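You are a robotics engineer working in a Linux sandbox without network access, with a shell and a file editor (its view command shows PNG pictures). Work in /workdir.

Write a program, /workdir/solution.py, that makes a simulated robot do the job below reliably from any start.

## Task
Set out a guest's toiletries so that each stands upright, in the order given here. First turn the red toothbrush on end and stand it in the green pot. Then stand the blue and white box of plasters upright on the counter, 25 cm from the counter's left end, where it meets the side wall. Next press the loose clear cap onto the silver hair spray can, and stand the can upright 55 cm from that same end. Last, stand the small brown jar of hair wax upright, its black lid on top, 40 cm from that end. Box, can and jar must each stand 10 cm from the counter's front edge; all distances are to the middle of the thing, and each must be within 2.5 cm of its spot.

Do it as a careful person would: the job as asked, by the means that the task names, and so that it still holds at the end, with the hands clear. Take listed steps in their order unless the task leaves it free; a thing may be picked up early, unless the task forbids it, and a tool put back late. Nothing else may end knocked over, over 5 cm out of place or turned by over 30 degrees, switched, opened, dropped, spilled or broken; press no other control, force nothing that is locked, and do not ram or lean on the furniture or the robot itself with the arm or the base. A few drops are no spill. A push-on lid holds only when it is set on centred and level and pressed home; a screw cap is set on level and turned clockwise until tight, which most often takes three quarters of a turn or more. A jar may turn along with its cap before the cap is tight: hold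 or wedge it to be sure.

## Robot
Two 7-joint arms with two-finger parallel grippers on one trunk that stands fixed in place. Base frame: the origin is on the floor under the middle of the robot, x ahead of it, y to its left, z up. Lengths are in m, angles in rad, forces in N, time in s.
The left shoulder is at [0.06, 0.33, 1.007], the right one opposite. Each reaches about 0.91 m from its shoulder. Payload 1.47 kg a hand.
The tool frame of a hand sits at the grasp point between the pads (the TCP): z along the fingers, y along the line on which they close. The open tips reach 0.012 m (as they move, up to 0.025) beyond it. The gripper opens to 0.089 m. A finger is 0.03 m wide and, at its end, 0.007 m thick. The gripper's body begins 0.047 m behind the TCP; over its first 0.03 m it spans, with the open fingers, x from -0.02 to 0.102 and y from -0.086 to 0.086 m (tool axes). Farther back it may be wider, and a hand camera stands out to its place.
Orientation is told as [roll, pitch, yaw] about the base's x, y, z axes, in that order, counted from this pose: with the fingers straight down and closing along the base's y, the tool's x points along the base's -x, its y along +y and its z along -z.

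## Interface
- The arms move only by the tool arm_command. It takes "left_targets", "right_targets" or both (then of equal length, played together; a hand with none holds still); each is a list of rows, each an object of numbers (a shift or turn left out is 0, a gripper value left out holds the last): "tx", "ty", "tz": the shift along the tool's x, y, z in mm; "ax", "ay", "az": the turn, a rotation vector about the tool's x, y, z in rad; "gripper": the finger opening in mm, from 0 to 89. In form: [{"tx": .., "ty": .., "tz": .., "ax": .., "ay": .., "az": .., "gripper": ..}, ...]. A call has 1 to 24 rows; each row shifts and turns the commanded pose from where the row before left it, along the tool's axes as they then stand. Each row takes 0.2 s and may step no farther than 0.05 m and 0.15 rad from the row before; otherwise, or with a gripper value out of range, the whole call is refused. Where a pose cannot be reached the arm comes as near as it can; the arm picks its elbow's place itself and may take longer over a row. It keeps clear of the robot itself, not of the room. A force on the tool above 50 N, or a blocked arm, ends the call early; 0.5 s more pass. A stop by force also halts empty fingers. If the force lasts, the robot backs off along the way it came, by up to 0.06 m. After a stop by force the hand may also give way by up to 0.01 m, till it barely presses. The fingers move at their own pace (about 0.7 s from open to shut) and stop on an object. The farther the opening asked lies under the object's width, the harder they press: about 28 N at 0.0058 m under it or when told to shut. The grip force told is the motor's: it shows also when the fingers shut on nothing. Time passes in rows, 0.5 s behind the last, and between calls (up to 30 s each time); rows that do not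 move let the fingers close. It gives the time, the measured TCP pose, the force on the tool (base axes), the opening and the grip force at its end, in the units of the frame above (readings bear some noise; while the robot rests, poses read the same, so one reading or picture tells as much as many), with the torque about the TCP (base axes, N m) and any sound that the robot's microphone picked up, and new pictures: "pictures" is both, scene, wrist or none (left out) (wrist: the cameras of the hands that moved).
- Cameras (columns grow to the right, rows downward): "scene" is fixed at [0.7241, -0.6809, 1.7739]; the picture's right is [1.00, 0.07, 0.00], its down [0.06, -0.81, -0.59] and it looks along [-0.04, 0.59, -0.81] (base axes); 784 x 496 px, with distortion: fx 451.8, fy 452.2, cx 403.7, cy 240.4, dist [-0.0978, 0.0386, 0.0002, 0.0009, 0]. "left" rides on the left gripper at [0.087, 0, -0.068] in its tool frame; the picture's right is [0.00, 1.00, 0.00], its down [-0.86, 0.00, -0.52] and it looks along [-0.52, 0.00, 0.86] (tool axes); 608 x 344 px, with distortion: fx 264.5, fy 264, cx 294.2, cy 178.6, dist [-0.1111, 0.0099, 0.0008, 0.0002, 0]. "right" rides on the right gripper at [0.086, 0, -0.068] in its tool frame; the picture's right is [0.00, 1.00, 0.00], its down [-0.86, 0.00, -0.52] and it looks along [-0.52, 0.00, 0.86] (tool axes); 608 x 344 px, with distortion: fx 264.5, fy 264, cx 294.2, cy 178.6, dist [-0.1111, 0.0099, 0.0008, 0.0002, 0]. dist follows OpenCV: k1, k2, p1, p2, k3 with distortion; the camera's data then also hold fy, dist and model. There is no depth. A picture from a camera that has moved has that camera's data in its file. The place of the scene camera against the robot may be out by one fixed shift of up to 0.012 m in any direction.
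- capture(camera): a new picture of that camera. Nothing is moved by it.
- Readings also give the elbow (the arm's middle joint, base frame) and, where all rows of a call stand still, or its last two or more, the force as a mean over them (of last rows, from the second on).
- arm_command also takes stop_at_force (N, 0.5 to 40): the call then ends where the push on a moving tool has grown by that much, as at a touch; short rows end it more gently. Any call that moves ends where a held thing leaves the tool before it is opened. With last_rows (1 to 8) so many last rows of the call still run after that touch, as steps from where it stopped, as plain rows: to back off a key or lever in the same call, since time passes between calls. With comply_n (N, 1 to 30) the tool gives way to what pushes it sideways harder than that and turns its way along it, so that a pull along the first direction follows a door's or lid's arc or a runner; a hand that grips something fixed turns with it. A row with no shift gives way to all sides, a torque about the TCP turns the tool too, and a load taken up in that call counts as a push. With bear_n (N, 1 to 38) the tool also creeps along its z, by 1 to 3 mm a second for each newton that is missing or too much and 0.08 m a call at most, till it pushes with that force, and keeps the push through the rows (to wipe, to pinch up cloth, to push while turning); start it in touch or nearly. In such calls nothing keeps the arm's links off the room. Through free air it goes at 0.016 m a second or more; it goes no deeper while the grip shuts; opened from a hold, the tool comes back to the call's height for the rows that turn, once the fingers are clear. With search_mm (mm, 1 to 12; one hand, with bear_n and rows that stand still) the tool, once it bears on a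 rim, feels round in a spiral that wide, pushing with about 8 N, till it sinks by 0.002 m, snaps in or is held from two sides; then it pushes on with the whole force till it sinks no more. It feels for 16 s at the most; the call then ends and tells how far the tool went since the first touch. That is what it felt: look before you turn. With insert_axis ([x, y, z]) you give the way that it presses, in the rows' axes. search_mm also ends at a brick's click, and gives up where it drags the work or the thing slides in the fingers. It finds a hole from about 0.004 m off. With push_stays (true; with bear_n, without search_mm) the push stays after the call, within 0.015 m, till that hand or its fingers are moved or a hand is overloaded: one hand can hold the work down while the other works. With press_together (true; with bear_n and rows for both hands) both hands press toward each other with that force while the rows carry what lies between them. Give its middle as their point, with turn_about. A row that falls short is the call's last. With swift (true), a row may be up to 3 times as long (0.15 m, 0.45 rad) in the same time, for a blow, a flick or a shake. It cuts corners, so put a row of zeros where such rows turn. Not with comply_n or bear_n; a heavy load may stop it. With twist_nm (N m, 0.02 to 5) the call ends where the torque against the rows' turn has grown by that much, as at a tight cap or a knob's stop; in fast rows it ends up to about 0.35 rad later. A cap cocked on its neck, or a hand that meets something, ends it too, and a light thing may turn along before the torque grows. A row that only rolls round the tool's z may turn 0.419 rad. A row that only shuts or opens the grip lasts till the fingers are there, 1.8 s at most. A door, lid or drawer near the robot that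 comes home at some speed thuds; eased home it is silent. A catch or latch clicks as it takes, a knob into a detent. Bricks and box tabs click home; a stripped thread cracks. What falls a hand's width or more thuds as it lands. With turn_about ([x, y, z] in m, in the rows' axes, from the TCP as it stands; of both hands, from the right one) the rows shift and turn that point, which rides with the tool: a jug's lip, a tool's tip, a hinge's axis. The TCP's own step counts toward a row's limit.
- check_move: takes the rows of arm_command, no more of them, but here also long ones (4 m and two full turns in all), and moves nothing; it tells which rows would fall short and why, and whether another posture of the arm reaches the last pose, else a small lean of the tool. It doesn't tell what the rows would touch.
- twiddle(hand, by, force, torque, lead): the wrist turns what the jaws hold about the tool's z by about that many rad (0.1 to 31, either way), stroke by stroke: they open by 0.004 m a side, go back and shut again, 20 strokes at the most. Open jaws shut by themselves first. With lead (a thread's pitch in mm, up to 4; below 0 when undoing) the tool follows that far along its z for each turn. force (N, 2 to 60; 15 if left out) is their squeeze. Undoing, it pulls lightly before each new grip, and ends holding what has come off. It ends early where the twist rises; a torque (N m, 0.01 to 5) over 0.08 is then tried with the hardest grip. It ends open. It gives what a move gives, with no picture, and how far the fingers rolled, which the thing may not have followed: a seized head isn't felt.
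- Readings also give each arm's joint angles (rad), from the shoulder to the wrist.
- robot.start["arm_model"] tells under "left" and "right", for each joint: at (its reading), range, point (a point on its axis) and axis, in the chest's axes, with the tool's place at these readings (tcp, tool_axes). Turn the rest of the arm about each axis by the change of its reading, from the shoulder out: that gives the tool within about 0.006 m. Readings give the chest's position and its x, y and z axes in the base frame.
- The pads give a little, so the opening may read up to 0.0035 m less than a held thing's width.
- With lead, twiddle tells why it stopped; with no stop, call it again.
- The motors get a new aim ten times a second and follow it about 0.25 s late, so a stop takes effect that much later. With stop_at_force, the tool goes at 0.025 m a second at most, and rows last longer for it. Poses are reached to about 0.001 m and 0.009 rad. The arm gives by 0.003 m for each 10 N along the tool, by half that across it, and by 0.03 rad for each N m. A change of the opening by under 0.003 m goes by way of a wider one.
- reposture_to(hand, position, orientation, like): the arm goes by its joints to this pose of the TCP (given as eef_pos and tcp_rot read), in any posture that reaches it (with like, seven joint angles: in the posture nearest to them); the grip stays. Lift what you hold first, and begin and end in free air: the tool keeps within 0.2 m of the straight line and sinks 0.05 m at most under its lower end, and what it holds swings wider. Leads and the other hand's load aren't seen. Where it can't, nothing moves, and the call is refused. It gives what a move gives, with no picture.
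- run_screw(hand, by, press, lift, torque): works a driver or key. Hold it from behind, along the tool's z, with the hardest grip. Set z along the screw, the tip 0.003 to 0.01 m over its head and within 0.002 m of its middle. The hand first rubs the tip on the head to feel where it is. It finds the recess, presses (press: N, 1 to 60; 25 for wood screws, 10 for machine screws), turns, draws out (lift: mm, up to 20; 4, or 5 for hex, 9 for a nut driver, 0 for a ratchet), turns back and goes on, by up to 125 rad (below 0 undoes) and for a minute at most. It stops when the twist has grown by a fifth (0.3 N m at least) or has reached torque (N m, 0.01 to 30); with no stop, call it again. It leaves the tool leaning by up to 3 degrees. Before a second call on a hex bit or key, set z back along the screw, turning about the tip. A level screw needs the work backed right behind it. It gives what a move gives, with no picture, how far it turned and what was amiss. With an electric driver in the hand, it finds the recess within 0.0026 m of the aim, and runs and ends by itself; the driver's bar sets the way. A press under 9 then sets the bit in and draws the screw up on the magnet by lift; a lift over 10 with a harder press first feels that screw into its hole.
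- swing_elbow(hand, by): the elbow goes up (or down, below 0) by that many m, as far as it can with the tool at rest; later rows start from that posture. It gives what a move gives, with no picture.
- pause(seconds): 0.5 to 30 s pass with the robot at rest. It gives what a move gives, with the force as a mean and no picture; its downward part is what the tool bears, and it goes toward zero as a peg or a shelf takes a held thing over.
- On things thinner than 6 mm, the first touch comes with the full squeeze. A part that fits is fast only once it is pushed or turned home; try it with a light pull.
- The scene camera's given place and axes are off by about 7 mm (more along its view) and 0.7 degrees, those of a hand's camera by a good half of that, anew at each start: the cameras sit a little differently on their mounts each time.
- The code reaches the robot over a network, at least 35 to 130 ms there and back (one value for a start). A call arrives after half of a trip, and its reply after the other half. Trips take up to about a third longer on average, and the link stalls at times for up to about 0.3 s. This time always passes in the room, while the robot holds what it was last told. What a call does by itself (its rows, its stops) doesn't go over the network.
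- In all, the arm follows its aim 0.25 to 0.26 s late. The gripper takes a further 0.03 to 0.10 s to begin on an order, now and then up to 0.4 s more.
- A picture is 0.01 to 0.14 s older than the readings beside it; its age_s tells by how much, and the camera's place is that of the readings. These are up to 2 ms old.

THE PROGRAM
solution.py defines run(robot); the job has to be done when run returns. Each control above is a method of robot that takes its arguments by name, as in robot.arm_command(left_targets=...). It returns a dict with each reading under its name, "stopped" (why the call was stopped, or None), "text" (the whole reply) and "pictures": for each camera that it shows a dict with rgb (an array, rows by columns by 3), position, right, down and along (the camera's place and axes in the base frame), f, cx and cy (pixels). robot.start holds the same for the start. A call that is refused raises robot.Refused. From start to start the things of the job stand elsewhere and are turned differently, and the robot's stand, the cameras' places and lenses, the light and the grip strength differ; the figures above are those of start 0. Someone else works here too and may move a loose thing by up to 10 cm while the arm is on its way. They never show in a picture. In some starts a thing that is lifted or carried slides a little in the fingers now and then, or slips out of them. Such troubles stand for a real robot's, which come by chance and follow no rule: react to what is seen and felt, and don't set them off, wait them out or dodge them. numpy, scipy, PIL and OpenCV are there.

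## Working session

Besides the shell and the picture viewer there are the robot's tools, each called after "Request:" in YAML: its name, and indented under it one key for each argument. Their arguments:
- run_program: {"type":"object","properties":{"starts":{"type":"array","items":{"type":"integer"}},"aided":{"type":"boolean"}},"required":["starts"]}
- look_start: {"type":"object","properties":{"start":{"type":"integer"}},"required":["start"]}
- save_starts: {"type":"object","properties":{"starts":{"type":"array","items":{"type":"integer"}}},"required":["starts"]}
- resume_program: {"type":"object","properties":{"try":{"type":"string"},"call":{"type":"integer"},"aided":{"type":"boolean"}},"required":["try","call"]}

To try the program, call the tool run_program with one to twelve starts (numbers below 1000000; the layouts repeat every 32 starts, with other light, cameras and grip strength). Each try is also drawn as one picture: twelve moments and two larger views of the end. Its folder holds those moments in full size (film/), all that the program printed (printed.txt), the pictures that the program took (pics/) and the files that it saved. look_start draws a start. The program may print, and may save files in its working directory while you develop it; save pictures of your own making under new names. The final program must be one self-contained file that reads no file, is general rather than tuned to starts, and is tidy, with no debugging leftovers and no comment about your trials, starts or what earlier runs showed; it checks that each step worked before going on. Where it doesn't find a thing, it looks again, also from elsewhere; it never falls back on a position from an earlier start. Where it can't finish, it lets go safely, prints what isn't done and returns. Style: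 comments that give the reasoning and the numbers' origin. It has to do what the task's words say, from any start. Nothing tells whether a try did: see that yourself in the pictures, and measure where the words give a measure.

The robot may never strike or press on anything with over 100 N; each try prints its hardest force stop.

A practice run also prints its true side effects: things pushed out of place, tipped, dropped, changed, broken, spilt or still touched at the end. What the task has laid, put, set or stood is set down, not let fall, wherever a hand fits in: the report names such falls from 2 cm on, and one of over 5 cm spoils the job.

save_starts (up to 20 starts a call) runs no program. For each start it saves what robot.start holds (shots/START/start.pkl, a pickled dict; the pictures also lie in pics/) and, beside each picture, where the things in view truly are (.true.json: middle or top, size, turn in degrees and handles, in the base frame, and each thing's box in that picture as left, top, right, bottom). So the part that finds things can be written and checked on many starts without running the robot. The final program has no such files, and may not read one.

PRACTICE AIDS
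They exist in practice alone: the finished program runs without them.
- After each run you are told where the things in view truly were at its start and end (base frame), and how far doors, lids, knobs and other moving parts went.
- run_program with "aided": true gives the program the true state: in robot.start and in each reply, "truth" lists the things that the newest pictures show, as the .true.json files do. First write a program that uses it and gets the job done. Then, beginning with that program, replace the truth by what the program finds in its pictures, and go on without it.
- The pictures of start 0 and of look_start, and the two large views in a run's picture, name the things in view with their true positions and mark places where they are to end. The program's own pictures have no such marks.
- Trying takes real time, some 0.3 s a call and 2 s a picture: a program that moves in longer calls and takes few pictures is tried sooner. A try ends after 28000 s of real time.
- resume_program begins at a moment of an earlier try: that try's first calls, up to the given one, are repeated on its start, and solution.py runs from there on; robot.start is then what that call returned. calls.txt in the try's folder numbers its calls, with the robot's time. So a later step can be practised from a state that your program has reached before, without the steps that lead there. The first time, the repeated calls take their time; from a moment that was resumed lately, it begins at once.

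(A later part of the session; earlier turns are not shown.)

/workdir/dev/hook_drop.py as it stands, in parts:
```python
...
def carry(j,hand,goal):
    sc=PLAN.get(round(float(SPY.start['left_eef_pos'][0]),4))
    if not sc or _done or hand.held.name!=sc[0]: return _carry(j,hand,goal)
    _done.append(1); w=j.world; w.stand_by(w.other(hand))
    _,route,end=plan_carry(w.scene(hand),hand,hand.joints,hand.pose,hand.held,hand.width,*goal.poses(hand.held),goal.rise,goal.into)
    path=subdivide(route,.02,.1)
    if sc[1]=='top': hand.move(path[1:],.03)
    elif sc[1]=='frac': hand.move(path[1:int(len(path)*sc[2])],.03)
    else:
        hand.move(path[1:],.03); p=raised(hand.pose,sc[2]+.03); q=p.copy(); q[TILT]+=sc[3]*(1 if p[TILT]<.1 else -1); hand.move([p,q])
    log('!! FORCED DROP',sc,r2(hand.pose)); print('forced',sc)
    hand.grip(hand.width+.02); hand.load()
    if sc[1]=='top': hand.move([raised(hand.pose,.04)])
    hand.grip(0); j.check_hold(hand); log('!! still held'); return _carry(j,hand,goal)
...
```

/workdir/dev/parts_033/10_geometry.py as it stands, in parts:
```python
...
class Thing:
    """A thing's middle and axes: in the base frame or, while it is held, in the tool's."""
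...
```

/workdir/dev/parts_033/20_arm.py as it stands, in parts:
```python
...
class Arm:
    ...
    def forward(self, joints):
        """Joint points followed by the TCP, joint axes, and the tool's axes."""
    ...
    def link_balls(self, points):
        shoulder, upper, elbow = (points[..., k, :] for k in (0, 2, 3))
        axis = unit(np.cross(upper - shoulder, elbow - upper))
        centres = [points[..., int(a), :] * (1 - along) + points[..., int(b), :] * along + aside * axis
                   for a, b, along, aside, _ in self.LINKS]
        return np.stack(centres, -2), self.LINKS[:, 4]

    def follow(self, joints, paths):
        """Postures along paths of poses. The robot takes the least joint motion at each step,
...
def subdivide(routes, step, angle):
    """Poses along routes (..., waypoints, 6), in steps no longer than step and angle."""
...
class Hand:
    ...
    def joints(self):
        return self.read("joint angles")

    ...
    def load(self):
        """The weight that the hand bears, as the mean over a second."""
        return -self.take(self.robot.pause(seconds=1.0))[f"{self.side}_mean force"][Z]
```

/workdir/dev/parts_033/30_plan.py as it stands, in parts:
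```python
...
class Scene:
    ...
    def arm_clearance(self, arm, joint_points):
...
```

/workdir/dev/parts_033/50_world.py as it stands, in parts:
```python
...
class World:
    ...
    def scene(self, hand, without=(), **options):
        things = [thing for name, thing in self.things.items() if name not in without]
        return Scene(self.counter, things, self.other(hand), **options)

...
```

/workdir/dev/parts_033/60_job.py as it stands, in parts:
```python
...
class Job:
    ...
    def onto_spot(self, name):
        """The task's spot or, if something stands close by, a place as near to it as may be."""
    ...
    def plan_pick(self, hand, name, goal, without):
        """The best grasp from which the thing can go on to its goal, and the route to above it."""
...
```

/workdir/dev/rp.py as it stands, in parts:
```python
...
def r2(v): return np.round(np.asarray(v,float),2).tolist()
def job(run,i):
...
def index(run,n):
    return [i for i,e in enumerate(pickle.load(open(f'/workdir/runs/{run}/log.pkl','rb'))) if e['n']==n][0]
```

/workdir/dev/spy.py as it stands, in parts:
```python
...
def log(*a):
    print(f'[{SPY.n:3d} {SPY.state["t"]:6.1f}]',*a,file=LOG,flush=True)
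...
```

```bash
cd /workdir/dev; cat parts/30_plan.py
```

```text
# ---------------------------------------------------------------------------
# Planning: many candidate routes are costed at once and the cheapest is taken
# ---------------------------------------------------------------------------

LEAST_CLEARANCE = 0.004     # twice what the calibrated cameras err by
EASY_CLEARANCE = 0.035      # more room than this earns nothing
LIFT = 0.015                # a thing rides this high over the counter, so a slip does little harm
HOVER = 0.03                # the tips wait this high over a thing for the last look
OVER_ALL = COUNTER_Z + 0.26  # with the TCP this high, the tips clear the capped can
HEADINGS = np.radians(np.arange(-180, 180, 15))


def carried_points(poses, balls):
    """Centres (3, ball, ...) of balls given in the tool frame, at any shape of poses."""
    axes = np.moveaxis(tool_axes(poses), (-1, -2), (0, 1)).astype(np.float32)
    points = np.swapaxes(np.tensordot(balls[:, :3].astype(np.float32), axes, 1), 0, 1)
    return points + np.moveaxis(poses[..., :3], -1, 0)[:, None].astype(np.float32)


def least(distances, radii):
    """The least clearance of any ball, from the distances (ball, ...) of their centres."""
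    return (distances - radii.astype(np.float32).reshape((-1,) + (1,) * (distances.ndim - 1))).min(0)


class Scene:
    """What a hand has to keep clear of. Its fingers may come close to the things in near.
    A plan for later is made with a reserve, so that it still works when its time comes."""

    def __init__(self, counter, things, other, near=(), reserve=False):
        self.counter, self.things, self.near = counter, list(things), near
        self.margin = 0.003 * reserve
        # The robot swings its elbow about once a joint nears its end, so 0.12 rad are kept in hand.
        self.joint_margin = 0.12 + 0.12 * reserve
        position, axes = other.measured()
        links, radii = other.arm.link_balls(other.arm.forward(other.joints[None])[0][0])
        self.other = (np.vstack([links, position - 0.06 * axes[:, 2], position - 0.17 * axes[:, 2]]),
                      np.r_[radii, 0.12, 0.08])

    def hand_clearance(self, poses, gap):
        balls = hand_balls(gap)
        points = carried_points(poses, balls)
        room = self.counter.room_distance(points)
        # The fingers' height over the counter is set by the grasp itself.
        body = points[:, FINGER_BALLS:]
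        close = self.counter.top_distance(body)
        for thing in self.things:
            if thing.name in self.near:
                close = np.minimum(close, thing.distance(body) + 0.01)
            else:
                room = np.minimum(room, thing.distance(points))
        return np.minimum(least(room, balls[:, 3]), least(close, balls[FINGER_BALLS:, 3])) - self.margin

    def load_clearance(self, poses, held):
        """The held thing's distance from other things, and its height over the counter."""
        balls = held.balls()
        points = carried_points(poses, balls)
        room = self.counter.room_distance(points)
        for thing in self.things:
            room = np.minimum(room, thing.distance(points))
        return least(room, balls[:, 3]) - self.margin, least(points[2], balls[:, 3]) - COUNTER_Z

    def arm_clearance(self, arm, joint_points):
        centres, radii = arm.link_balls(joint_points)
        points = np.moveaxis(centres, (-1, -2), (0, 1))
        room = np.minimum(self.counter.room_distance(points), self.counter.top_distance(points))
        for thing in self.things:
            room = np.minimum(room, thing.distance(points))
        room = least(room, radii)
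        # Toward the other arm, the hand counts as two more balls.
        points = np.concatenate([points, np.moveaxis(joint_points[..., 6:, :], (-1, -2), (0, 1))], 1)
        for centre, radius in zip(*self.other):
            apart = np.sqrt(sum((row - c) ** 2 for row, c in zip(points, centre))) - radius
            room = np.minimum(room, least(apart, np.r_[radii, 0.08, 0.08]))
        return room - 3 * self.margin


def tightness(clearance, begins_tight=True):
    """Cost of the clearances along paths. A path that begins too tight may not get tighter."""
    needed = np.minimum(LEAST_CLEARANCE, clearance[..., :1] - 0.002) if begins_tight else LEAST_CLEARANCE
    lack = np.clip(1 - clearance / EASY_CLEARANCE, 0, None) ** 2
    return np.where((clearance < needed).any(-1), np.inf, 3 * lack.max(-1) + 3 * lack.mean(-1))


def shape_cost(scene, routes, gap, held=None):
    """Cost of routes for the hand and its load alone: room, length and, if laden, height."""
    paths = subdivide(routes, 0.025, 0.25)
    legs = np.diff(routes, axis=1)
    cost = np.linalg.norm(legs[..., :3], axis=-1).sum(1) + 0.1 * np.abs(legs[..., 3:]).sum((1, 2))
    cost += tightness(scene.hand_clearance(paths, gap))
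    tips = paths[:, 1:, Z] - lowest_tip(paths[:, 1:, TILT], gap)
    cost[tips.min(1) < COUNTER_Z - 0.001] = np.inf
    if held is not None:
        room, height = scene.load_clearance(paths, held)
        from_edge, _ = scene.counter.measure(carried_points(paths, held.centre[None])[:, 0])
        too_low = height < np.minimum(0.006, np.minimum(height[:, :1], height[:, -1:]) - 0.002)
        # Should it slip out, it is to fall from low down and to topple onto the counter, not off it.
        cost += tightness(room) + 6 * height.mean(1) + 30 * np.clip(0.03 + held.half[2] - from_edge, 0, None).mean(1)
        cost[too_low.any(1)] = np.inf
    return cost


def arm_cost(scene, arm, joints, routes):
    """Cost of routes for the arm: reach, joint limits and room. Also the postures at their ends."""
    postures, points, misses = arm.follow(joints, subdivide(routes, 0.04, 0.2))
    spare = np.minimum(postures - arm.limits[:, 0], arm.limits[:, 1] - postures)
    # The elbow is stretched out at 0.4, and close to that it gains hardly any reach.
    spare[..., 3] = np.minimum(spare[..., 3], 0.7 * (postures[..., 3] - 0.43))
    # With the upper arm upright and joint 3 at a right angle, the elbow jumps to the side.
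    spare[..., 1] = np.minimum(spare[..., 1], np.hypot(postures[..., 1], np.cos(postures[..., 2])) - 0.35)
    spare = spare.min(-1)
    jumps = np.abs(np.diff(postures, axis=1, prepend=postures[:, :1])).max((1, 2))
    cramped = np.clip(0.5 - spare, 0, None)
    cost = tightness(scene.arm_clearance(arm, points)) + 2 * cramped[:, -1] + 2 * cramped.max(1) + jumps
    needed = np.minimum(scene.joint_margin, spare[:, :1] - 0.02)
    bad = (misses.max(1) > 0.004) | (jumps > 0.6) | (spare < needed).any(1)
    return np.where(bad, np.inf, cost), postures[:, -1]


def rank_routes(scene, hand, joints, routes, cost, gap, held=None, tails=None):
    """Feasible routes as (cost, index, end posture), cheapest first. The arm must also
    manage the tails, which are further waypoints where the load meets its support."""
    order = np.argsort(cost)
    order = order[np.isfinite(cost[order])]
    ranked = []
    for first in range(0, len(order), 200):
        batch = order[first:first + 200]
        total = cost[batch] + shape_cost(scene, routes[batch], gap, held)
        batch, total = batch[np.isfinite(total)], total[np.isfinite(total)]
        if len(batch):
            whole = routes[batch] if tails is None else np.concatenate([routes[batch], tails[batch]], 1)
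            extra, ends = arm_cost(scene, hand.arm, joints, whole)
            ranked += [entry for entry in zip(total + extra, batch, ends) if np.isfinite(entry[0])]
        # Costs only add up, so candidates that are dear from the outset cannot win any more.
        if ranked and (first >= 600 or cost[order[first:first + 201][-1]] > min(r[0] for r in ranked) - 1.0):
            break
    return sorted(ranked, key=lambda entry: entry[0])


def unwound(hand, joints, pose, goals):
    """The goals with their headings turned by whole turns to keep joint 7 within its range."""
    def bearing(p):
        return np.arctan2(p[..., Y] - hand.shoulder[1], p[..., X] - hand.shoulder[0])
    # Joint 7 reads about the heading counted from the arm's bearing; the arms are mirror images.
    now = joints[6] * (1 if hand.side == "left" else -1)
    now += wrap(pose[HEADING] - bearing(pose) - now)
    goals = goals.copy()
    goals[:, HEADING] = (pose[HEADING] + wrap(goals[:, HEADING] - bearing(goals)) - now
                         + bearing(goals) - bearing(pose))
    return goals


def arches(pose, goals, heights):
    """Routes from a pose to each goal that rise to a height, cross over and sink.
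    Returns them with the index of each one's goal."""
    routes, index = [], []
    for height in heights:
        rise, cross = np.tile(pose, (len(goals), 1)), goals.copy()
        rise[:, Z] = np.maximum(pose[Z], height)
        cross[:, Z] = np.maximum(goals[:, Z], height)
        routes.append(np.stack([np.tile(pose, (len(goals), 1)), rise, cross, goals], 1))
        index.append(np.arange(len(goals)))
    return np.concatenate(routes), np.concatenate(index)


def detours(pose, goals, count=800):
    """Routes by way of two scattered poses, for an arm that cannot rise straight from where it is."""
    scatter = np.random.default_rng(0)
    index = scatter.integers(len(goals), size=count)
    first, second = scatter.uniform(-1, 1, (2, count, 6)) * [0.09, 0.09, 0.06, 0.5, 0.5, 0]
    first = raised(pose + first * scatter.uniform(0.3, 1, (count, 1)), 0.04)
    second += first + scatter.uniform(0.2, 0.8, (count, 1)) * (goals[index] - first)
    cross = goals[index]
    second[:, Z], cross[:, Z] = np.maximum([second[:, Z], cross[:, Z]], OVER_ALL)
    return np.stack([np.tile(pose, (count, 1)), first, second, cross, goals[index]], 1), index


def plan_travel(scene, hand, goals, cost, gap, tails=None):
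    """Ways for an empty hand to any of the goals: (cost, goal's index, route, end posture).
    It goes over everything if it can, since things may be moved while it is on its way."""
    wound = unwound(hand, hand.joints, hand.pose, goals)
    for routes, index in (arches(hand.pose, wound, [OVER_ALL, OVER_ALL + 0.06]),
                          arches(hand.pose, wound, [COUNTER_Z, COUNTER_Z + 0.16]),
                          detours(hand.pose, wound)):
        ends = None if tails is None else (tails + (wound - goals)[:, None])[index]
        ranked = rank_routes(scene, hand, hand.joints, routes, cost[index], gap, tails=ends)
        if ranked:
            return [(total, index[i], routes[i], end) for total, i, end in ranked]
    return []


def withdrawn(poses, held):
    """Where the open hand goes from a thing that it has set down: straight up, or back along
    the fingers if the thing stands far above them."""
    axes = tool_axes(poses)
    tall = apply(axes, held.centre)[..., Z] + held.half[2] * np.abs(apply(axes, held.up)[..., Z]) > 0.04
    away = np.where(tall[..., None], -0.07 * axes[..., 2], 0.06 * UP)
    return poses + np.concatenate([away, 0 * away], -1)


def plan_carry(scene, hand, joints, pose, held, gap, ends, cost, rise, near=()):
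    """The best way to carry a held thing to rise above any of the end poses, or None.
    Returns (cost, route, end pose). On the way down the fingers may come close to near."""
    ends = unwound(hand, joints, pose, ends)
    descent = subdivide(np.stack([raised(ends, rise), ends, withdrawn(ends, held)], 1), 0.02, 1)
    scene.near, kept = near, scene.near
    cost = cost + tightness(scene.hand_clearance(descent, min(gap + 0.025, OPEN)), begins_tight=False)
    scene.near = kept
    cost += tightness(scene.load_clearance(raised(ends, rise)[:, None], held)[0], begins_tight=False)
    best = np.argsort(cost)[:24]
    best = best[np.isfinite(cost[best])]
    if not len(best):
        return None
    ends, cost = ends[best], cost[best]
    goals = raised(ends, rise)
    lifted = raised(pose, max(0.0, LIFT - scene.load_clearance(pose, held)[1]))
    routes, index = [], []
    way = goals[:, :2] - pose[:2]
    sideways = unit(way) @ [[0, 1], [-1, 0]]
    # The middle waypoint lies part of the way along, perhaps to one side; the thing gets
    # there at the height of the lift or higher, and with none or all of its turning done.
    for along, aside, extra in product((0.0, 0.5), (0, -0.06, 0.06, -0.13, 0.13), (0, 0.04, 0.08, 0.13, 0.23)):
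        for climb_first, turned in ((True, 0.5), (False, 0.0), (False, 1.0)):
            if climb_first and not extra or along == 0 and aside == 0 and not climb_first and not turned:
                continue
            first = np.tile(raised(lifted, extra * climb_first), (len(goals), 1))
            middle = lifted + turned * (goals - lifted)
            middle[:, :2] = pose[:2] + along * way + aside * sideways
            middle[:, Z] = lifted[Z] + extra
            last = goals.copy()
            last[:, Z] = np.maximum(goals[:, Z], middle[:, Z])
            routes.append(np.stack([np.tile(pose, (len(goals), 1)), first, middle, last, goals], 1))
            index.append(np.c_[np.arange(len(goals)), np.full(len(goals), 6 * abs(aside) + 6 * extra)])
    routes, (index, detour) = np.concatenate(routes), np.concatenate(index).T
    index = index.astype(int)
    tails = np.stack([ends, withdrawn(ends, held)], 1)[index]
    ranked = rank_routes(scene, hand, joints, routes, cost[index] + detour, gap, held, tails)
    if not ranked:
        return None
    total, i, _ = ranked[0]
    return total, routes[i], ends[index[i]]


def holding_poses(held, places, floor=COUNTER_Z, lean=0.0):
    """Poses, for each place and heading, that hold a thing with its lowest point at the floor's
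    height and its middle over the place: upright, or after a further tilt by lean."""
    # At tilt t the vertical is (sin t, 0, -cos t) in the tool frame.
    poses = np.zeros((len(HEADINGS), 6))
    poses[:, HEADING] = HEADINGS
    poses[:, TILT] = wrap(np.arctan2(held.up[0], -held.up[2]) + lean)
    axes = tool_axes(poses)
    poses[:, :3] = (floor + held.moved(0, axes[0]).depth()) * UP - axes @ held.centre
    return (poses + np.pad(np.atleast_2d(places), ((0, 0), (0, 4)))[:, None]).reshape(-1, 6)


@dataclass
class Grasp:
    pose: np.ndarray
    width: float      # of the thing between the pads
    held: Thing       # the thing in the tool frame once the fingers are shut
    cost: float

    @property
    def opening(self):
        """15 mm of play on each side, but less for the thin brush: the hand is slimmer then."""
        return min(self.width + min(0.03, 1.7 * self.width), OPEN)


def grasps_of(thing, into):
    """Ways to take hold of a thing, standing or lying, to bring it into another or onto the counter."""
    found = []

    def add(point, heading, tilt, width, cost, roll=0.0, gripped=thing):
        pose = np.r_[point, heading, tilt, roll]
        # The tips stay 2 mm off the counter.
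        pose[Z] = max(pose[Z], COUNTER_Z + 0.002 + lowest_tip(tilt, width))
        found.append(Grasp(pose, width, gripped.seen_from(pose[:3], tool_axes(pose)), cost))

    top = thing.centre + thing.depth() * UP
    if abs(thing.up[2]) < 0.7:
        # Lying: the fingers lean toward its foot, so they still point down once it stands.
        # To keep off a neighbour, the hand can shift along the thing or roll round it.
        along = np.arctan2(thing.up[1], thing.up[0])
        width = 2 * thing.half[0 if abs(thing.axes[2, 0]) < 0.7 else 1]
        offset = {"box": 0.02, "can": 0.0, "capped can": 0.0}.get(thing.name, 0.005)
        leans, shifts, rolls = np.arange(0, 51, 10), (0, -0.01, 0.01), (0,) if thing.name == "box" else (0, -0.15, 0.15)
        if thing.name == "brush" and into:
            # By the neck, which stays above the pot's rim. It lies so low that the tips have to be level.
            width, offset, leans, shifts, rolls = 0.009, 0.034, (0,), (0, 0.004, -0.008), (0,)
        elif thing.name == "brush":
            # To be laid elsewhere, the thick handle will do.
            offset, leans, shifts = -0.04, np.arange(-40, 41, 10), (0, -0.018, 0.018, -0.036, 0.036)
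        for lean, shift, roll in product(np.radians(leans), shifts, rolls):
            point, cost = thing.centre + (offset + shift) * thing.up, 60 * abs(shift) + 6 * abs(roll)
            for heading, tilt in ((along, -lean), (along + np.pi, lean)):
                back = -tool_axes([0, 0, 0, heading, tilt, roll])[:, 2]
                if thing.name == "brush":
                    # Only the tips get hold of it, and the more firmly the flatter they meet the counter.
                    add(point + 0.017 * back, heading, tilt, width, cost + 6 * abs(lean) + 20 * abs(roll), roll)
                else:
                    add(point + 0.005 * back, heading, tilt, width, cost + 2 * (lean - 0.6) ** 2, roll)
    elif thing.name == "box":
        # Across its thickness. Beside the wall the hand can shift along the box, lean along it,
        # or roll, which tips the box over its lower edge a little as the fingers shut.
        level = thing.axes[:, 0] * [1, 1, 0]
        for flip, tilt, shift, roll in product((0, np.pi), np.radians(np.arange(-40, 41, 10)),
                                               (0, -0.011, 0.011, -0.022, 0.022), np.radians([0, -9, 9])):
            heading = np.arctan2(level[1], level[0]) + flip
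            lean = turn(2, heading) @ turn(0, roll) @ turn(2, -heading)
            hinge = np.r_[thing.centre[:2], COUNTER_Z] - np.sign(roll) * thing.half[1] * turn(2, heading)[:, 1]
            tipped = thing.moved(hinge - lean @ hinge, lean)
            point = hinge + lean @ (top - 0.010 * UP + shift * unit(level) - hinge)
            add(point, heading, tilt, 2 * thing.half[1],
                1.2 * abs(tilt) + 30 * abs(shift) + 8 * abs(roll), roll, tipped)
    else:
        # Round things from any side; the bare can only by its body, well under the button.
        under_top = {"can": 0.085, "jar": 0.012}.get(thing.name, 0.014)
        tilts = [60, 75, 90] if thing.name == "can" else [0, 12, 24, 36, 48]
        for heading, tilt in product(HEADINGS, np.radians(tilts)):
            add(top - under_top * UP, heading, tilt, 2 * thing.half[0], 1.5 * tilt)
    return found
```

```bash
cd /workdir/dev; cat parts/50_world.py; ls ../runs/033_start123 ../runs/033_start123/film; sed -n 40,52p ../runs/033_start123/calls.txt | cut -c1-400
```

```text
# ---------------------------------------------------------------------------
# What is where: kept up to date from the hands' cameras
# ---------------------------------------------------------------------------

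MOVED_BY = 0.12     # someone may move a thing by 10 cm


class Trouble(Exception):
    """Something did not go as planned; the step is begun anew from what is seen now."""


class Stuck(Exception):
    """The job cannot be finished."""


def aimed(eyes, target):
    """Poses that put a hand's camera at each of the eyes and aim it at the target. The camera
    rides at [0.087, 0, -0.068] in the tool frame and looks back past the fingers by 0.54 rad."""
    x, y, z = (eyes - target).T
    poses = np.c_[eyes, np.arctan2(y, x), 0.54 - np.arctan2(np.hypot(x, y), z), 0 * z]
    poses[:, :3] -= apply(tool_axes(poses), [0.087, 0, -0.068])
    return poses


class World:
    def __init__(self, robot):
        self.robot = robot
        readings = dict(robot.start)
        self.hands = [Hand(robot, side, readings) for side in ("left", "right")]
        self.counter = None
        self.things = {}        # all that rests on the counter, and the brush in the pot
        self.slant = {}         # from how far off and how flatly each was measured
        self.missing = set()    # not where they were last seen
        self.faint = set()      # once taken for gone though they had not moved
        self.surveyed = False   # from then on, a missing thing may have fallen any way up

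    @property
    def potted(self):
        return "brush" in self.things and "brush" not in self.missing and self.things["brush"].up[2] > 0.5

    def other(self, hand):
        return self.hands[1 - self.hands.index(hand)]

    def scene(self, hand, without=(), **options):
        things = [thing for name, thing in self.things.items() if name not in without]
        return Scene(self.counter, things, self.other(hand), **options)

    def view(self, hand, picture=None):
        picture = picture or self.robot.capture(camera=hand.side)["pictures"][hand.side]
        if hand.mount is None and hand.gap > OPEN - 0.002:
            mount, score = calibrated(View(picture, hand.measured(), hand.gap))
            hand.mount = mount if score > 0.3 else None     # the whole outline gets about 0.5
        view = View(picture, hand.measured(), hand.gap, hand.mount)
        view.hide(*self.other(hand).balls())
        return view

    def travel(self, hand, goals, cost):
        """Take an empty hand to one of the goals. False if it has no way to any."""
        ways = plan_travel(self.scene(hand), hand, goals, cost, hand.gap)
        arrived = bool(ways) and hand.move(ways[0][2][1:]) is None
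        if hand.twisted and hand.pose[Z] > OVER_ALL + 0.05:     # that manoeuvre may dip by 0.05 m
            hand.straighten()
        return arrived

    def overhead(self, hand, y, from_edge=0.14):
        """Bring a hand's camera straight over the counter, about there, 0.45 m up."""
        shifts = lattice([0, -0.05, -0.1], [0, -0.06, 0.06], [0, 0.05], [0, -0.4, 0.4], [0], [0])
        goals = shifts + [self.counter.corner[0] + from_edge - 0.04, y, COUNTER_Z + 0.345, 0, 0.5, 0]
        return self.travel(hand, goals, np.abs(shifts) @ [20, 20, 20, 2, 0, 0])

    def stand_by(self, hand):
        """Take a hand out of the other's way, to where it watches the other's half of the counter."""
        left = hand.side == "left"
        eyes = lattice([0.32, 0.26, 0.2], [0.38, 0.32] if left else [-0.52, -0.58], [1.23, 1.29])
        goals = aimed(eyes, np.r_[self.counter.place(0.13, 0.8 if left else 0.42), COUNTER_Z])
        if np.linalg.norm(goals[:, :3] - hand.pose[:3], axis=1).min() > 0.01:
            self.travel(hand, goals, 5 * np.linalg.norm(eyes - eyes[0], axis=1))

    def watch(self, hand, name):
        """Bring a free hand's camera to where it sees a thing past the other arm and the other things."""
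        target = self.things[name].centre
        bearing, height, distance = lattice(HEADINGS, (0.5, 0.7, 0.9, 1.1), (0.45, 0.55, 0.38)).T
        rays = distance[:, None] * (turn(2, bearing) @ turn(1, -height))[:, :, 0]
        points = target + rays[:, None] * np.linspace(0.2, 1, 15)[:, None]
        centres, radii = self.other(hand).balls()
        room = (np.linalg.norm(points[..., None, :] - centres, axis=-1) - radii).min((1, 2))
        for thing in self.things.values():
            if thing.name != name:
                room = np.minimum(room, thing.distance(points.T).min(0))
        # From the other hand's side it also sees best how that one's load has slid.
        cost = 2 * np.abs(np.cos(bearing - self.other(hand).pose[HEADING]))
        cost += 20 * np.abs(distance - 0.47) + 200 * np.clip(0.05 - room, 0, None)
        self.travel(hand, aimed(target + rays, target), cost)

    def free_places(self, name, places):
        """Those of the places that are on the counter and not within another thing."""
        points = np.c_[places, np.full(len(places), COUNTER_Z + 0.02)].T
        free = (self.counter.measure(points)[0] > 0) & (self.counter.room_distance(points) > 0.01)
        for other in self.things.values():
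            if other.name not in (name, "brush") and other.name not in self.missing:
                free &= other.distance(points) > 0.003
        return places[free]

    def note(self, thing, views):
        """Take over a measured place, unless a better look has told the same more exactly."""
        name, old = thing.name, self.things.get(thing.name)
        # An error in a line of sight tells the more, the longer and the flatter that line is.
        rays = np.array([view.position - thing.centre for view in views])
        slant = np.min((rays ** 2).sum(1) / np.maximum(rays[:, Z], 0.05))
        self.missing.discard(name)
        moved = old is None or np.linalg.norm(thing.centre - old.centre) > 0.004 + 0.025 * slant
        if moved or slant < max(0.3, 1.1 * self.slant.get(name, np.inf)):
            self.things[name], self.slant[name] = thing, slant
            if name == "pot" and self.potted:
                self.things["brush"] = self.things["brush"].moved(thing.centre - old.centre, np.eye(3))

    def shows(self, view, name):
        """The share of a thing that the view should show. The can shows through the clear cap."""
        thing = self.things[name]
        loads = [hand.held.moved(*hand.measured()) for hand in self.hands if hand.held]
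        others = [other for other in [*self.things.values(), *loads]
                  if other.name != name and (name, other.name) != ("can", "cap")]
        return exposure(view, thing, others) * (np.linalg.norm(thing.centre - view.position) < 0.7)

    def track(self, view, expected=None):
        """Check each thing that the view should show, and the expected one if it shows part of it.
        Returns the names of those that are borne out."""
        seen = set()
        for name, thing in list(self.things.items()):
            shown = self.shows(view, name)
            if name == "brush" and thing.up[2] > 0.5 or shown < (0.3 if name == expected else 0.75):
                continue
            distance = np.linalg.norm(thing.centre - view.position)
            # A fallen box may hide its colours, so in its known place a good outline has to do.
            trust = 0.65 * (name == "box" and not thing.upright)
            fit, score = fit_on_counter([view], thing, thing.centre[None, :2], 0, trust)
            if score < SURE or name == expected:
                # With outline and colours still about its old place, it has at most been nudged.
                there = outline_is_there(view, thing)
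                steps = round((0.027 if there and score > GONE else MOVED_BY) / GRID)
                reach = np.arange(-steps, steps + 1) * GRID
                places = self.free_places(name, thing.centre[:2] + lattice(reach, reach))
                rival, better = fit_on_counter([view], thing, places)
                if better > max(SURE if there else LIKELY + 0.03, score + 0.07):
                    fit, score = rival, better
            if score > LIKELY:
                self.note(fit, [view])
                seen.add(name)
            elif name in self.faint:
                seen |= {name} if score > GONE else set()
            elif score < GONE and shown > 0.75 and 0.2 < distance < 0.5 and not outline_is_there(view, thing):
                self.missing.add(name)
        return seen

    def look(self, hand, expected=None):
        """Look with both cameras and return the views, the working hand's first. If neither
        bears out the expected thing, the other hand goes where it has a better view."""
        other = self.other(hand)
        own, second = self.view(hand), self.view(other)
        seen = self.track(second) | self.track(own, expected)
        if expected and expected not in seen:
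            self.watch(other, expected)
            second = self.view(other)
            if expected not in self.track(second, expected):
                self.missing.add(expected)
        return own, second

    def search_counter(self, views, name):
        """The best fit of a thing anywhere on the counter's front part, in the ways it may rest."""
        lying = resting(name, turn(1, np.pi / 2))
        ways = [(lying if name == "brush" else resting(name, np.eye(3)), 1.0)]
        places = self.counter.place(*lattice(np.arange(0, 0.42, GRID), np.arange(0.01, 1.2, GRID)).T)
        if self.surveyed and name not in ("brush", "pot"):
            # The outlines of these are much alike, so the likelier ones get the benefit of a doubt.
            ways += [(lying, 0.9)]
            ways += [(resting(name, turn(0, lean)), 0.9) for lean in LYING if name == "box"]
            ways += [(resting(name, turn(1, np.pi)), 0.75)] if name == "jar" else []
        places = self.free_places(name, places)
        # So does a place near the last known one, over a chance likeness among the things at the back.
        far = np.zeros(len(places), bool)
        if name in self.things:
            far = np.linalg.norm(places - self.things[name].centre[:2], axis=1) > 0.2
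        fits = [(*fit_on_counter(views, thing, some), weight * doubt) for thing, weight in ways
                for some, doubt in ((places[~far], 1.0), (places[far], 0.75)) if len(some)]
        if self.surveyed and name == "brush":
            fits.append((*fit_in_pot(views, self.things["pot"]), 1.0))
        return max(((thing, score * weight) for thing, score, weight in fits), key=lambda fit: fit[1])

    def join_cap(self, views):
        """If the can fits better with the cap on than without, the two are one thing from now on."""
        can = self.things["can"]
        (_, bare), (capped, score) = (fit_on_counter(views, resting(name, can.axes), can.centre[None, :2], 0)
                                      for name in ("can", "capped can"))
        if score < max(bare, LIKELY):
            return False
        del self.things["can"], self.things["cap"]
        self.missing -= {"can", "cap"}
        self.note(capped, views)
        return True

    def find(self, views, names):
        """Search the views for these things. Returns whether none is missing any more."""
        for name in names:
            if name == "cap" and self.surveyed and self.join_cap(views):
                continue
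            thing, score = self.search_counter(views, name)
            self.missing.add(name)
            if score > LIKELY:
                self.slant.pop(name, None)
                self.note(thing, views)
        return not self.missing

    def find_missing(self):
        """Look from one place after another, nearest first, until nothing is missing."""
        if not self.missing:
            return
        lost = [self.things[name] for name in self.missing if name in self.things]
        middle = np.mean([thing.centre[Y] for thing in lost]) if lost else 0.0
        measured = [thing for thing in lost if thing.name in self.slant]
        if "capped can" in self.missing:
            # A fall may have knocked the cap off.
            capped = self.things.pop("capped can")
            self.things.update(can=replace(capped, name="can"), cap=replace(capped, name="cap"))
            self.missing ^= {"capped can", "can", "cap"}
        views = []
        for aside, from_edge in ((0.1, 0.14), (-0.1, 0.14), (0, 0.26), (0, 0.04), (0.3, 0.2), (-0.3, 0.2)):
            y = min(middle + aside, self.counter.corner[1] - 0.2)
            hand = self.hands[0 if y > -0.12 else 1]
            if abs(self.other(hand).pose[Y] - y) < 0.35:
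                self.stand_by(self.other(hand))
            if self.overhead(hand, y, from_edge):
                views.append(self.view(hand))
                if len(views) > 1 and self.find(views[-2:], sorted(self.missing)):
                    self.faint |= {old.name for old in measured if old.name in self.things
                                   and np.linalg.norm(self.things[old.name].centre - old.centre) < 0.008}
                    return
        raise Stuck("cannot find the " + " and the ".join(sorted(self.missing)))

    def survey(self):
        """Find the counter and the things, from where the hands start and from three more places."""
        views = [self.view(hand, self.robot.start["pictures"][hand.side]) for hand in self.hands]
        self.counter, _ = find_counter(views)
        left, right = self.hands
        for hand, y in ((right, -0.34), (left, 0.04), (left, 0.26)):
            if self.overhead(hand, y):
                views.append(self.view(hand))
        self.counter, score = find_counter(views)
        if score < GONE:
            raise Stuck("cannot find the counter's front edge and the side wall")
        self.find(views, ["pot", "jar", "box", "can", "cap", "brush"])
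        self.find_missing()
        self.surveyed = True
../runs/033_start123:
calls.txt
film
film.png
log.pkl
log.txt
pics
printed.txt
solution.py

../runs/033_start123/film:
00_0s.png
01_32s.png
02_46s.png
03_64s.png
04_84s.png
05_98s.png
06_119s.png
07_132s.png
08_161s.png
09_195s.png
10_219s.png
11_249s.png
40 85.1 s capture
41 90.9 s arm_command
42 98.0 s arm_command
43 99.3 s arm_command
44 105.3 s arm_command
45 106.5 s arm_command
46 112.1 s arm_command
47 113.0 s arm_command
48 119.1 s arm_command
49 123.5 s arm_command
50 123.5 s capture
51 123.7 s capture
52 125.7 s arm_command
```

View /workdir/runs/033_start123/film/05_98s.png

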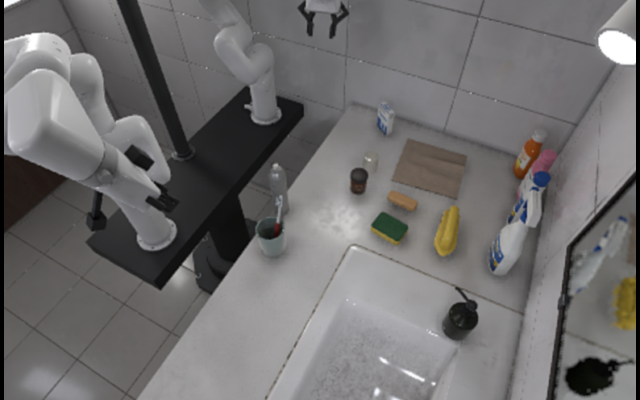

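```bash
cd /workdir/dev; cat spy.py; cat rp.py
```

```text
# ======================= dev wrapper =======================
import time, pickle, os, sys, traceback
NAMES={'brush':'toothbrush','pot':'toothbrush pot','box':'box of plasters','can':'hair spray can','cap':'hair spray cap','jar':'hair wax tin'}
LOG=None; SPY=None
def log(*a):
    print(f'[{SPY.n:3d} {SPY.state["t"]:6.1f}]',*a,file=LOG,flush=True)
class Spy:
    def __init__(s,robot):
        s._r=robot; s.start=robot.start; s.Refused=robot.Refused; s.T={}; s.log=[]; s.state=dict(robot.start); s.note=''; s.n=0; s.job=None; s.events=[]
    def _take(s,rep):
        s.state.update({k:v for k,v in rep.items() if k not in('pictures','truth','arm_model')})
        for t in rep.get('truth') or []:
            if 'centre' not in t and t['name']=='toothbrush pot': t=dict(t,centre=[t['top'][0],t['top'][1],0.866])
            o=s.T.get(t['name'])
            if o and 'centre' in t and t['name'] in NAMES.values() and np.linalg.norm(np.subtract(o['centre'],t['centre']))>0.004:
                d=[np.linalg.norm(np.subtract(s.state[h+'_eef_pos'],t['centre'])) for h in('left','right')]
                if min(d)>0.16: log(f"  !! {t['name']} moved {o['centre']} -> {t['centre']} tilt {t.get('tilt')} yaw {o.get('yaw')}->{t.get('yaw')} hands {np.round(d,2)}")
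            s.T[t['name']]=t
        for c,p in (rep.get('pictures') or {}).items():
            if c=='scene': continue
            p=dict(p); p['png']=cv2.imencode('.png',p.pop('rgb'))[1]
            e=dict(cam=c,pic=p,state=dict(s.state),truth=dict(s.T),fresh=[t['name'] for t in rep.get('truth') or []],note=s.note,n=s.n)
            if s.job:
                w=s.job.world; pk=lambda t:t and (t.name,t.centre.copy(),t.axes.copy())
                e.update(things=[pk(t) for t in w.things.values()],held={h.side:pk(h.held) for h in w.hands},mounts={h.side:h.mount for h in w.hands},counter=w.counter and (w.counter.corner,w.counter.yaw),balls={h.side:h.balls() for h in w.hands})
            s.log.append(e)
        if s.job and s.job.world.counter and 'short counter' in s.T:
            P,A,_=s.job.world.hands[0].arm.forward(np.array([s.state['left_joint angles']])); a=A[0,3,1]; cl=s.T['short counter']['top'][1]+.31-(P[0,3,1]+.11*a+.048*np.sqrt(1-a*a))
            if cl<.02 and s.n>4: log(f'  !! elbow {cl:.3f}',r2(s.state['left_joint angles']))
        if 'leant' in rep['text']: log('  !! leant',[l for l in rep['text'].splitlines() if 'leant' in l])
        if rep.get('stopped') and 'as much as was asked' not in rep['stopped']: log('  !! stop:',rep['stopped'])
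        for l in rep['text'].splitlines():
            if l.startswith('heard'): log('  ',l)
    def __getattr__(s,n):
        f=getattr(s._r,n)
        def g(**k):
            rep=f(**k); s.n+=1; s._take(rep); return rep
        return g
def mm(v): return np.round(np.asarray(v)*1000,1).tolist()
def r2(v): return np.round(np.asarray(v,float),2).tolist()
def err(th):
    t=SPY.T.get(NAMES.get('can' if th.name=='capped can' else th.name))
    if not t: return ''
    return f"err {mm(th.centre-t['centre'])} tilt {t.get('tilt')} yaw {t.get('yaw')}"
def desc(th): return f"{th.name} {mm(th.centre)} up {r2(th.up)} x {r2(th.axes[:,0])} {err(th)}"
def wrap_fn(owner,name,after=None,before=None):
    f=owner[name] if isinstance(owner,dict) else getattr(owner,name)
    def g(*a,**k):
        if before: before(*a,**k)
        t0=time.process_time(); r=f(*a,**k)
        if after: after(r,time.process_time()-t0,*a,**k)
        return r
    if isinstance(owner,dict): owner[name]=g
    else: setattr(owner,name,g)
G=globals()
wrap_fn(G,'fit_on_counter',lambda r,t,v,th,pl,*a:log(f'      fit n={len(pl)} v={len(v)} d={np.linalg.norm(v[-1].position-r[0].centre):.2f} s={r[1]:.2f}',desc(r[0])))
wrap_fn(G,'fit_in_pot',lambda r,t,v,pot:log(f'      inpot s={r[1]:.2f}',desc(r[0])))
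wrap_fn(G,'fit_in_hand',lambda r,t,v,held,tool:log(f'    inhand {held.name} shift {mm(r.centre-held.centre)} turn {np.arcsin(np.cross(held.up,r.up)[1]):.3f} | old {err(held.moved(*tool))} | new {err(r.moved(*tool))}'))
wrap_fn(G,'calibrated',lambda r,t,v:log('   calib',mm(r[0]),round(r[1],2)))
wrap_fn(G,'find_counter',lambda r,t,v:log('   counter',mm(r[0].corner),round(r[0].yaw,4),round(r[1],2),'true',SPY.T.get('short counter') and mm(np.add(SPY.T['short counter']['top'][:2],[-.385,.31]))))
wrap_fn(World,'view',None,lambda w,h,*a:log('    view',h.side,len(SPY.log),r2(h.pose)))
wrap_fn(World,'find_missing',None,lambda w:w.missing and (log('!! find missing',w.missing),SPY.events.append('missing '+','.join(w.missing))))
wrap_fn(World,'travel',lambda r,t,w,h,*a:r or log('!! no travel',h.side))
wrap_fn(Job,'plan_pick',lambda r,t,j,h,n,g,w:log('plan_pick',h.side,n,r[0] and r2(r[0].pose),f'{t:.1f}s'))
wrap_fn(Job,'close_on',lambda r,t,j,h,*a:log('  holding',h.held.name,round(h.gap,4),err(h.held.moved(*h.measured()))))
wrap_fn(Job,'carry',lambda r,t,j,h,*a:log('  carried to',r2(r),round(h.gap,4),f'{t:.1f}s',h.held.name,err(h.held.moved(*h.measured()))))
wrap_fn(Job,'let_go',lambda r,t,j,h,*a:log('  let go',desc(r)))
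wrap_fn(Hand,'feel',lambda r,t,h,p,f,*a:log('   feel',f,r,'short of aim',mm(h.measured()[0]-p[:3]),'F',h.read('force').tolist(),'gap',round(h.gap,4)))
_st=Hand.straighten
def _s(h):
    q,n,p=h.joints,SPY.n,h.pose; _st(h)
    if SPY.n>n: log('  straightened',h.side,r2(q),'->',r2(h.joints),mm(h.pose-p))
Hand.straighten=_s
wrap_fn(Hand,'load',lambda r,t,h,*a:log('   load',r))
wrap_fn(Job,'make_way',None,lambda j,n,g:(log('!! make way',n),SPY.events.append('make way '+n)))
_ti=Trouble.__init__
def _t(self,m): log('!! TROUBLE',m); _ti(self,m)
Trouble.__init__=_t
_ji=Job.__init__
def _j(self,r): _ji(self,r); SPY.job=self
Job.__init__=_j
_run=run
def run(robot):
    global LOG,SPY
    LOG=open('log.txt','w'); SPY=Spy(robot); SPY._take(robot.start)
    try: _run(SPY)
    except Exception: traceback.print_exc(file=LOG); print(traceback.format_exc()[-600:])
    finally:
        if SPY.events: print(SPY.events)
        if SPY.job and SPY.job.world.counter:
            for t in SPY.job.things.values(): log('END',desc(t))
        pickle.dump(SPY.log,open('log.pkl','wb')); LOG.close()
# rebuild a Job from a logged picture entry
import pickle,glob,sys,types,numpy as np
src='\n\n\n'.join(open(f).read().strip('\n') for f in sorted(glob.glob('/workdir/dev/parts/[1-6]*.py')))+'\n'
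open('/tmp/rp_all.py','w').write(src); S=types.ModuleType('rp_all'); sys.modules['rp_all']=S; exec(compile(src,'/tmp/rp_all.py','exec'),S.__dict__)
def r2(v): return np.round(np.asarray(v,float),2).tolist()
def job(run,i):
    e=pickle.load(open(f'/workdir/runs/{run}/log.pkl','rb'))[i]
    st=pickle.load(open(f'/workdir/shots/{int(run.split("start")[1])%32}/start.pkl','rb'))
    R=types.SimpleNamespace(start=dict(e['state'],arm_model=st['arm_model']))
    j=S.Job(R); w=j.world; w.counter=S.Counter(*e['counter'])
    for t in e['things']: w.things[t[0]]=S.Thing(*t)
    for h in w.hands:
        t=e['held'][h.side]; h.held=t and S.Thing(*t); h.width=h.gap; h.mount=e['mounts'][h.side]
    j.e=e; return j
def index(run,n):
    return [i for i,e in enumerate(pickle.load(open(f'/workdir/runs/{run}/log.pkl','rb'))) if e['n']==n][0]
```

```bash
cd /workdir/dev; export OMP_NUM_THREADS=1 OPENBLAS_NUM_THREADS=1; cat > t123.py <<'E'
from rp import *
run='033_start123'
L=pickle.load(open(f'/workdir/runs/{run}/log.pkl','rb'))
for i,e in enumerate(L):
    if 33<e['n']<60: print(i,e['n'],e['cam'],r2(e['state']['left_joint angles']),r2(e['state']['left_eef_pos']),r2(e['state']['left_elbow']))
j=job(run,index(run,40)); w=j.world; h=w.hands[0]
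print(r2(h.pose),r2(h.joints))
print(w.counter)
print(r2(h.arm.limits))
print(r2(h.arm.forward(h.joints[None])[0][0]))
# right hand stand_by
e2=L[index(run,51)]
for k,v in e2['state'].items():
    if k.startswith('right'): h.readings[k]=v
w.things['brush']=S.Thing(*[t for t in e2['things'] if t[0]=='brush'][0])
g,route=j.plan_pick(h,'box',j.onto_spot('box'),())
print(r2(route))
path=S.subdivide(route[None],0.04,0.2)
post,pts,miss=h.arm.follow(h.joints,path)
cl=w.scene(h).arm_clearance(h.arm,pts)
c,r=h.arm.link_balls(pts)
for k in range(path.shape[1]):
    print(k,r2(path[0,k]),r2(post[0,k]),'elb',r2(pts[0,k,3]),'wr',r2(pts[0,k,5]),'cl',round(float(cl[0,k]),3), np.round(0.48-c[0,k,:,1]-r,3))
E
python3 t123.py; cat ../runs/033_start123/printed.txt
```

```text
13 34 left [0.12, 0.18, 0.25, 1.64, 0.5, 1.32, 1.54] [0.53, 0.04, 1.07] [0.16, 0.31, 1.29]
14 40 right [-0.13, -0.62, -0.07, 1.98, 0.48, 1.74, 1.72] [0.35, 0.27, 1.21] [-0.07, 0.31, 1.27]
15 50 left [0.04, 0.3, -0.05, 1.33, -0.22, 1.78, -0.73] [0.55, 0.39, 1.08] [0.2, 0.33, 1.27]
16 51 right [0.04, 0.3, -0.05, 1.33, -0.22, 1.78, -0.73] [0.55, 0.39, 1.08] [0.2, 0.33, 1.27]
17 53 left [0.04, 0.3, -0.04, 1.62, -0.21, 1.5, -0.67] [0.55, 0.38, 0.98] [0.19, 0.33, 1.27]
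18 54 right [0.04, 0.3, -0.04, 1.62, -0.21, 1.5, -0.67] [0.55, 0.38, 0.98] [0.19, 0.33, 1.27]
19 57 left [0.03, 0.33, -0.04, 1.75, -0.22, 1.33, -0.63] [0.55, 0.39, 0.91] [0.21, 0.33, 1.27]
[0.35, 0.27, 1.21, 1.82, -0.51, 0.0] [-0.13, -0.62, -0.07, 1.98, 0.48, 1.74, 1.72]
Counter(corner=array([0.38743425, 0.48489306]), yaw=np.float64(-0.02099999999999988))
[[-3.05, 3.05], [-2.02, 2.06], [-3.05, 3.05], [-0.05, 3.16], [-3.05, 3.05], [-1.66, 3.11], [-3.05, 3.05]]
[[0.06, 0.33, 1.01], [0.06, 0.33, 1.01], [-0.11, 0.31, 1.25], [-0.07, 0.32, 1.28], [0.24, 0.38, 1.42], [0.24, 0.38, 1.42], [0.33, 0.35, 1.35], [0.35, 0.27, 1.21]]
[[0.35, 0.27, 1.21, 1.82, -0.51, 0.0], [0.35, 0.27, 1.21, 1.82, -0.51, 0.0], [0.55, 0.38, 1.08, -0.71, 0.0, 0.0], [0.55, 0.38, 0.97, -0.71, 0.0, 0.0]]
0 [0.35, 0.27, 1.21, 1.82, -0.51, 0.0] [-0.13, -0.62, -0.07, 1.98, 0.48, 1.73, 1.72] elb [-0.07, 0.32, 1.28] wr [0.24, 0.38, 1.42] cl 0.025 [0.027 0.125 0.069 0.062 0.045 0.017 0.057]
1 [0.36, 0.28, 1.2, 1.63, -0.47, 0.0] [-0.08, -0.5, -0.1, 1.89, 0.43, 1.78, 1.54] elb [-0.04, 0.33, 1.29] wr [0.28, 0.39, 1.42] cl 0.018 [0.015 0.114 0.058 0.053 0.038 0.011 0.051]
2 [0.38, 0.29, 1.19, 1.43, -0.43, 0.0] [-0.03, -0.39, -0.13, 1.81, 0.38, 1.83, 1.36] elb [-0.0, 0.34, 1.3] wr [0.32, 0.39, 1.42] cl 0.016 [0.008 0.107 0.053 0.05  0.036 0.01  0.049]
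3 [0.4, 0.3, 1.18, 1.24, -0.39, 0.0] [0.01, -0.29, -0.15, 1.73, 0.32, 1.86, 1.18] elb [0.03, 0.34, 1.3] wr [0.35, 0.39, 1.42] cl 0.018 [0.005 0.104 0.052 0.05  0.038 0.013 0.051]
4 [0.41, 0.31, 1.17, 1.04, -0.35, 0.0] [0.04, -0.21, -0.16, 1.67, 0.26, 1.88, 0.99] elb [0.05, 0.34, 1.3] wr [0.38, 0.38, 1.42] cl 0.017 [0.004 0.104 0.054 0.053 0.043 0.02  0.055]
5 [0.43, 0.32, 1.16, 0.85, -0.32, 0.0] [0.07, -0.14, -0.16, 1.62, 0.2, 1.89, 0.8] elb [0.07, 0.34, 1.3] wr [0.4, 0.37, 1.41] cl 0.017 [0.005 0.105 0.057 0.058 0.05  0.028 0.061]
6 [0.44, 0.33, 1.15, 0.65, -0.28, 0.0] [0.08, -0.08, -0.16, 1.58, 0.14, 1.87, 0.6] elb [0.09, 0.34, 1.3] wr [0.42, 0.36, 1.41] cl 0.018 [0.007 0.107 0.06  0.064 0.057 0.036 0.067]
7 [0.46, 0.33, 1.14, 0.46, -0.24, 0.0] [0.1, -0.05, -0.16, 1.57, 0.09, 1.84, 0.41] elb [0.1, 0.33, 1.3] wr [0.44, 0.36, 1.4] cl 0.019 [0.008 0.108 0.064 0.068 0.063 0.043 0.071]
8 [0.47, 0.34, 1.13, 0.27, -0.2, 0.0] [0.11, -0.02, -0.16, 1.57, 0.04, 1.78, 0.22] elb [0.11, 0.33, 1.3] wr [0.45, 0.35, 1.39] cl 0.02 [0.01  0.109 0.066 0.071 0.067 0.048 0.074]
9 [0.49, 0.35, 1.12, 0.07, -0.16, 0.0] [0.11, -0.0, -0.16, 1.58, 0.0, 1.72, 0.02] elb [0.11, 0.33, 1.3] wr [0.45, 0.35, 1.37] cl 0.021 [0.01  0.11  0.067 0.073 0.069 0.05  0.074]
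10 [0.51, 0.36, 1.11, -0.12, -0.12, 0.0] [0.11, 0.01, -0.16, 1.61, -0.02, 1.64, -0.18] elb [0.11, 0.33, 1.3] wr [0.46, 0.35, 1.36] cl 0.021 [0.01  0.11  0.067 0.072 0.067 0.048 0.071]
11 [0.52, 0.37, 1.1, -0.32, -0.08, 0.0] [0.1, 0.02, -0.17, 1.63, -0.03, 1.56, -0.38] elb [0.12, 0.33, 1.3] wr [0.46, 0.36, 1.35] cl 0.021 [0.01  0.11  0.065 0.069 0.063 0.043 0.065]
12 [0.54, 0.38, 1.09, -0.51, -0.04, 0.0] [0.09, 0.04, -0.18, 1.65, -0.02, 1.49, -0.6] elb [0.12, 0.33, 1.3] wr [0.47, 0.36, 1.34] cl 0.02 [0.009 0.109 0.062 0.064 0.056 0.035 0.057]
13 [0.55, 0.38, 1.08, -0.71, 0.0, 0.0] [0.07, 0.06, -0.19, 1.66, 0.01, 1.42, -0.83] elb [0.13, 0.34, 1.3] wr [0.48, 0.38, 1.32] cl 0.019 [0.008 0.108 0.058 0.057 0.047 0.024 0.046]
14 [0.55, 0.38, 1.04, -0.71, 0.0, 0.0] [0.07, 0.06, -0.19, 1.76, 0.01, 1.32, -0.82] elb [0.13, 0.34, 1.3] wr [0.48, 0.38, 1.29] cl 0.019 [0.008 0.108 0.058 0.057 0.047 0.024 0.046]
15 [0.55, 0.38, 1.01, -0.71, 0.0, 0.0] [0.07, 0.07, -0.18, 1.85, 0.01, 1.23, -0.83] elb [0.13, 0.33, 1.3] wr [0.48, 0.38, 1.25] cl 0.019 [0.008 0.108 0.058 0.058 0.047 0.024 0.046]
16 [0.55, 0.38, 0.97, -0.71, 0.0, 0.0] [0.07, 0.09, -0.18, 1.92, 0.02, 1.13, -0.83] elb [0.14, 0.33, 1.29] wr [0.48, 0.38, 1.22] cl 0.019 [0.009 0.108 0.058 0.058 0.048 0.024 0.046]
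Starting anew, as the left arm was stopped: stopped in row 4 (left hand): the arm was blocked.
Starting anew, as the left arm was stopped: stopped in row 4 (left hand): the arm was blocked.
Starting anew, as the left arm was stopped: stopped in row 2 (left hand): the arm was blocked.
Done: the toothbrush stands in the pot, and box, capped can and jar stand on their spots.
```

```bash
cd /workdir; cp solution.py /tmp/sol_dev_keep.py; cat > solution.py <<'E'
import numpy as np, pickle, cv2
def run(robot):
    s=robot.start
    print(s['text'][:1500])
    pickle.dump({k:v for k,v in s.items() if k!='pictures'},open('state.pkl','wb'))
    for c in ('scene','right'):
        p=robot.capture(camera=c)['pictures'][c]
        pickle.dump(p,open(c+'.pkl','wb'))
E
```

```text
(no output)
```

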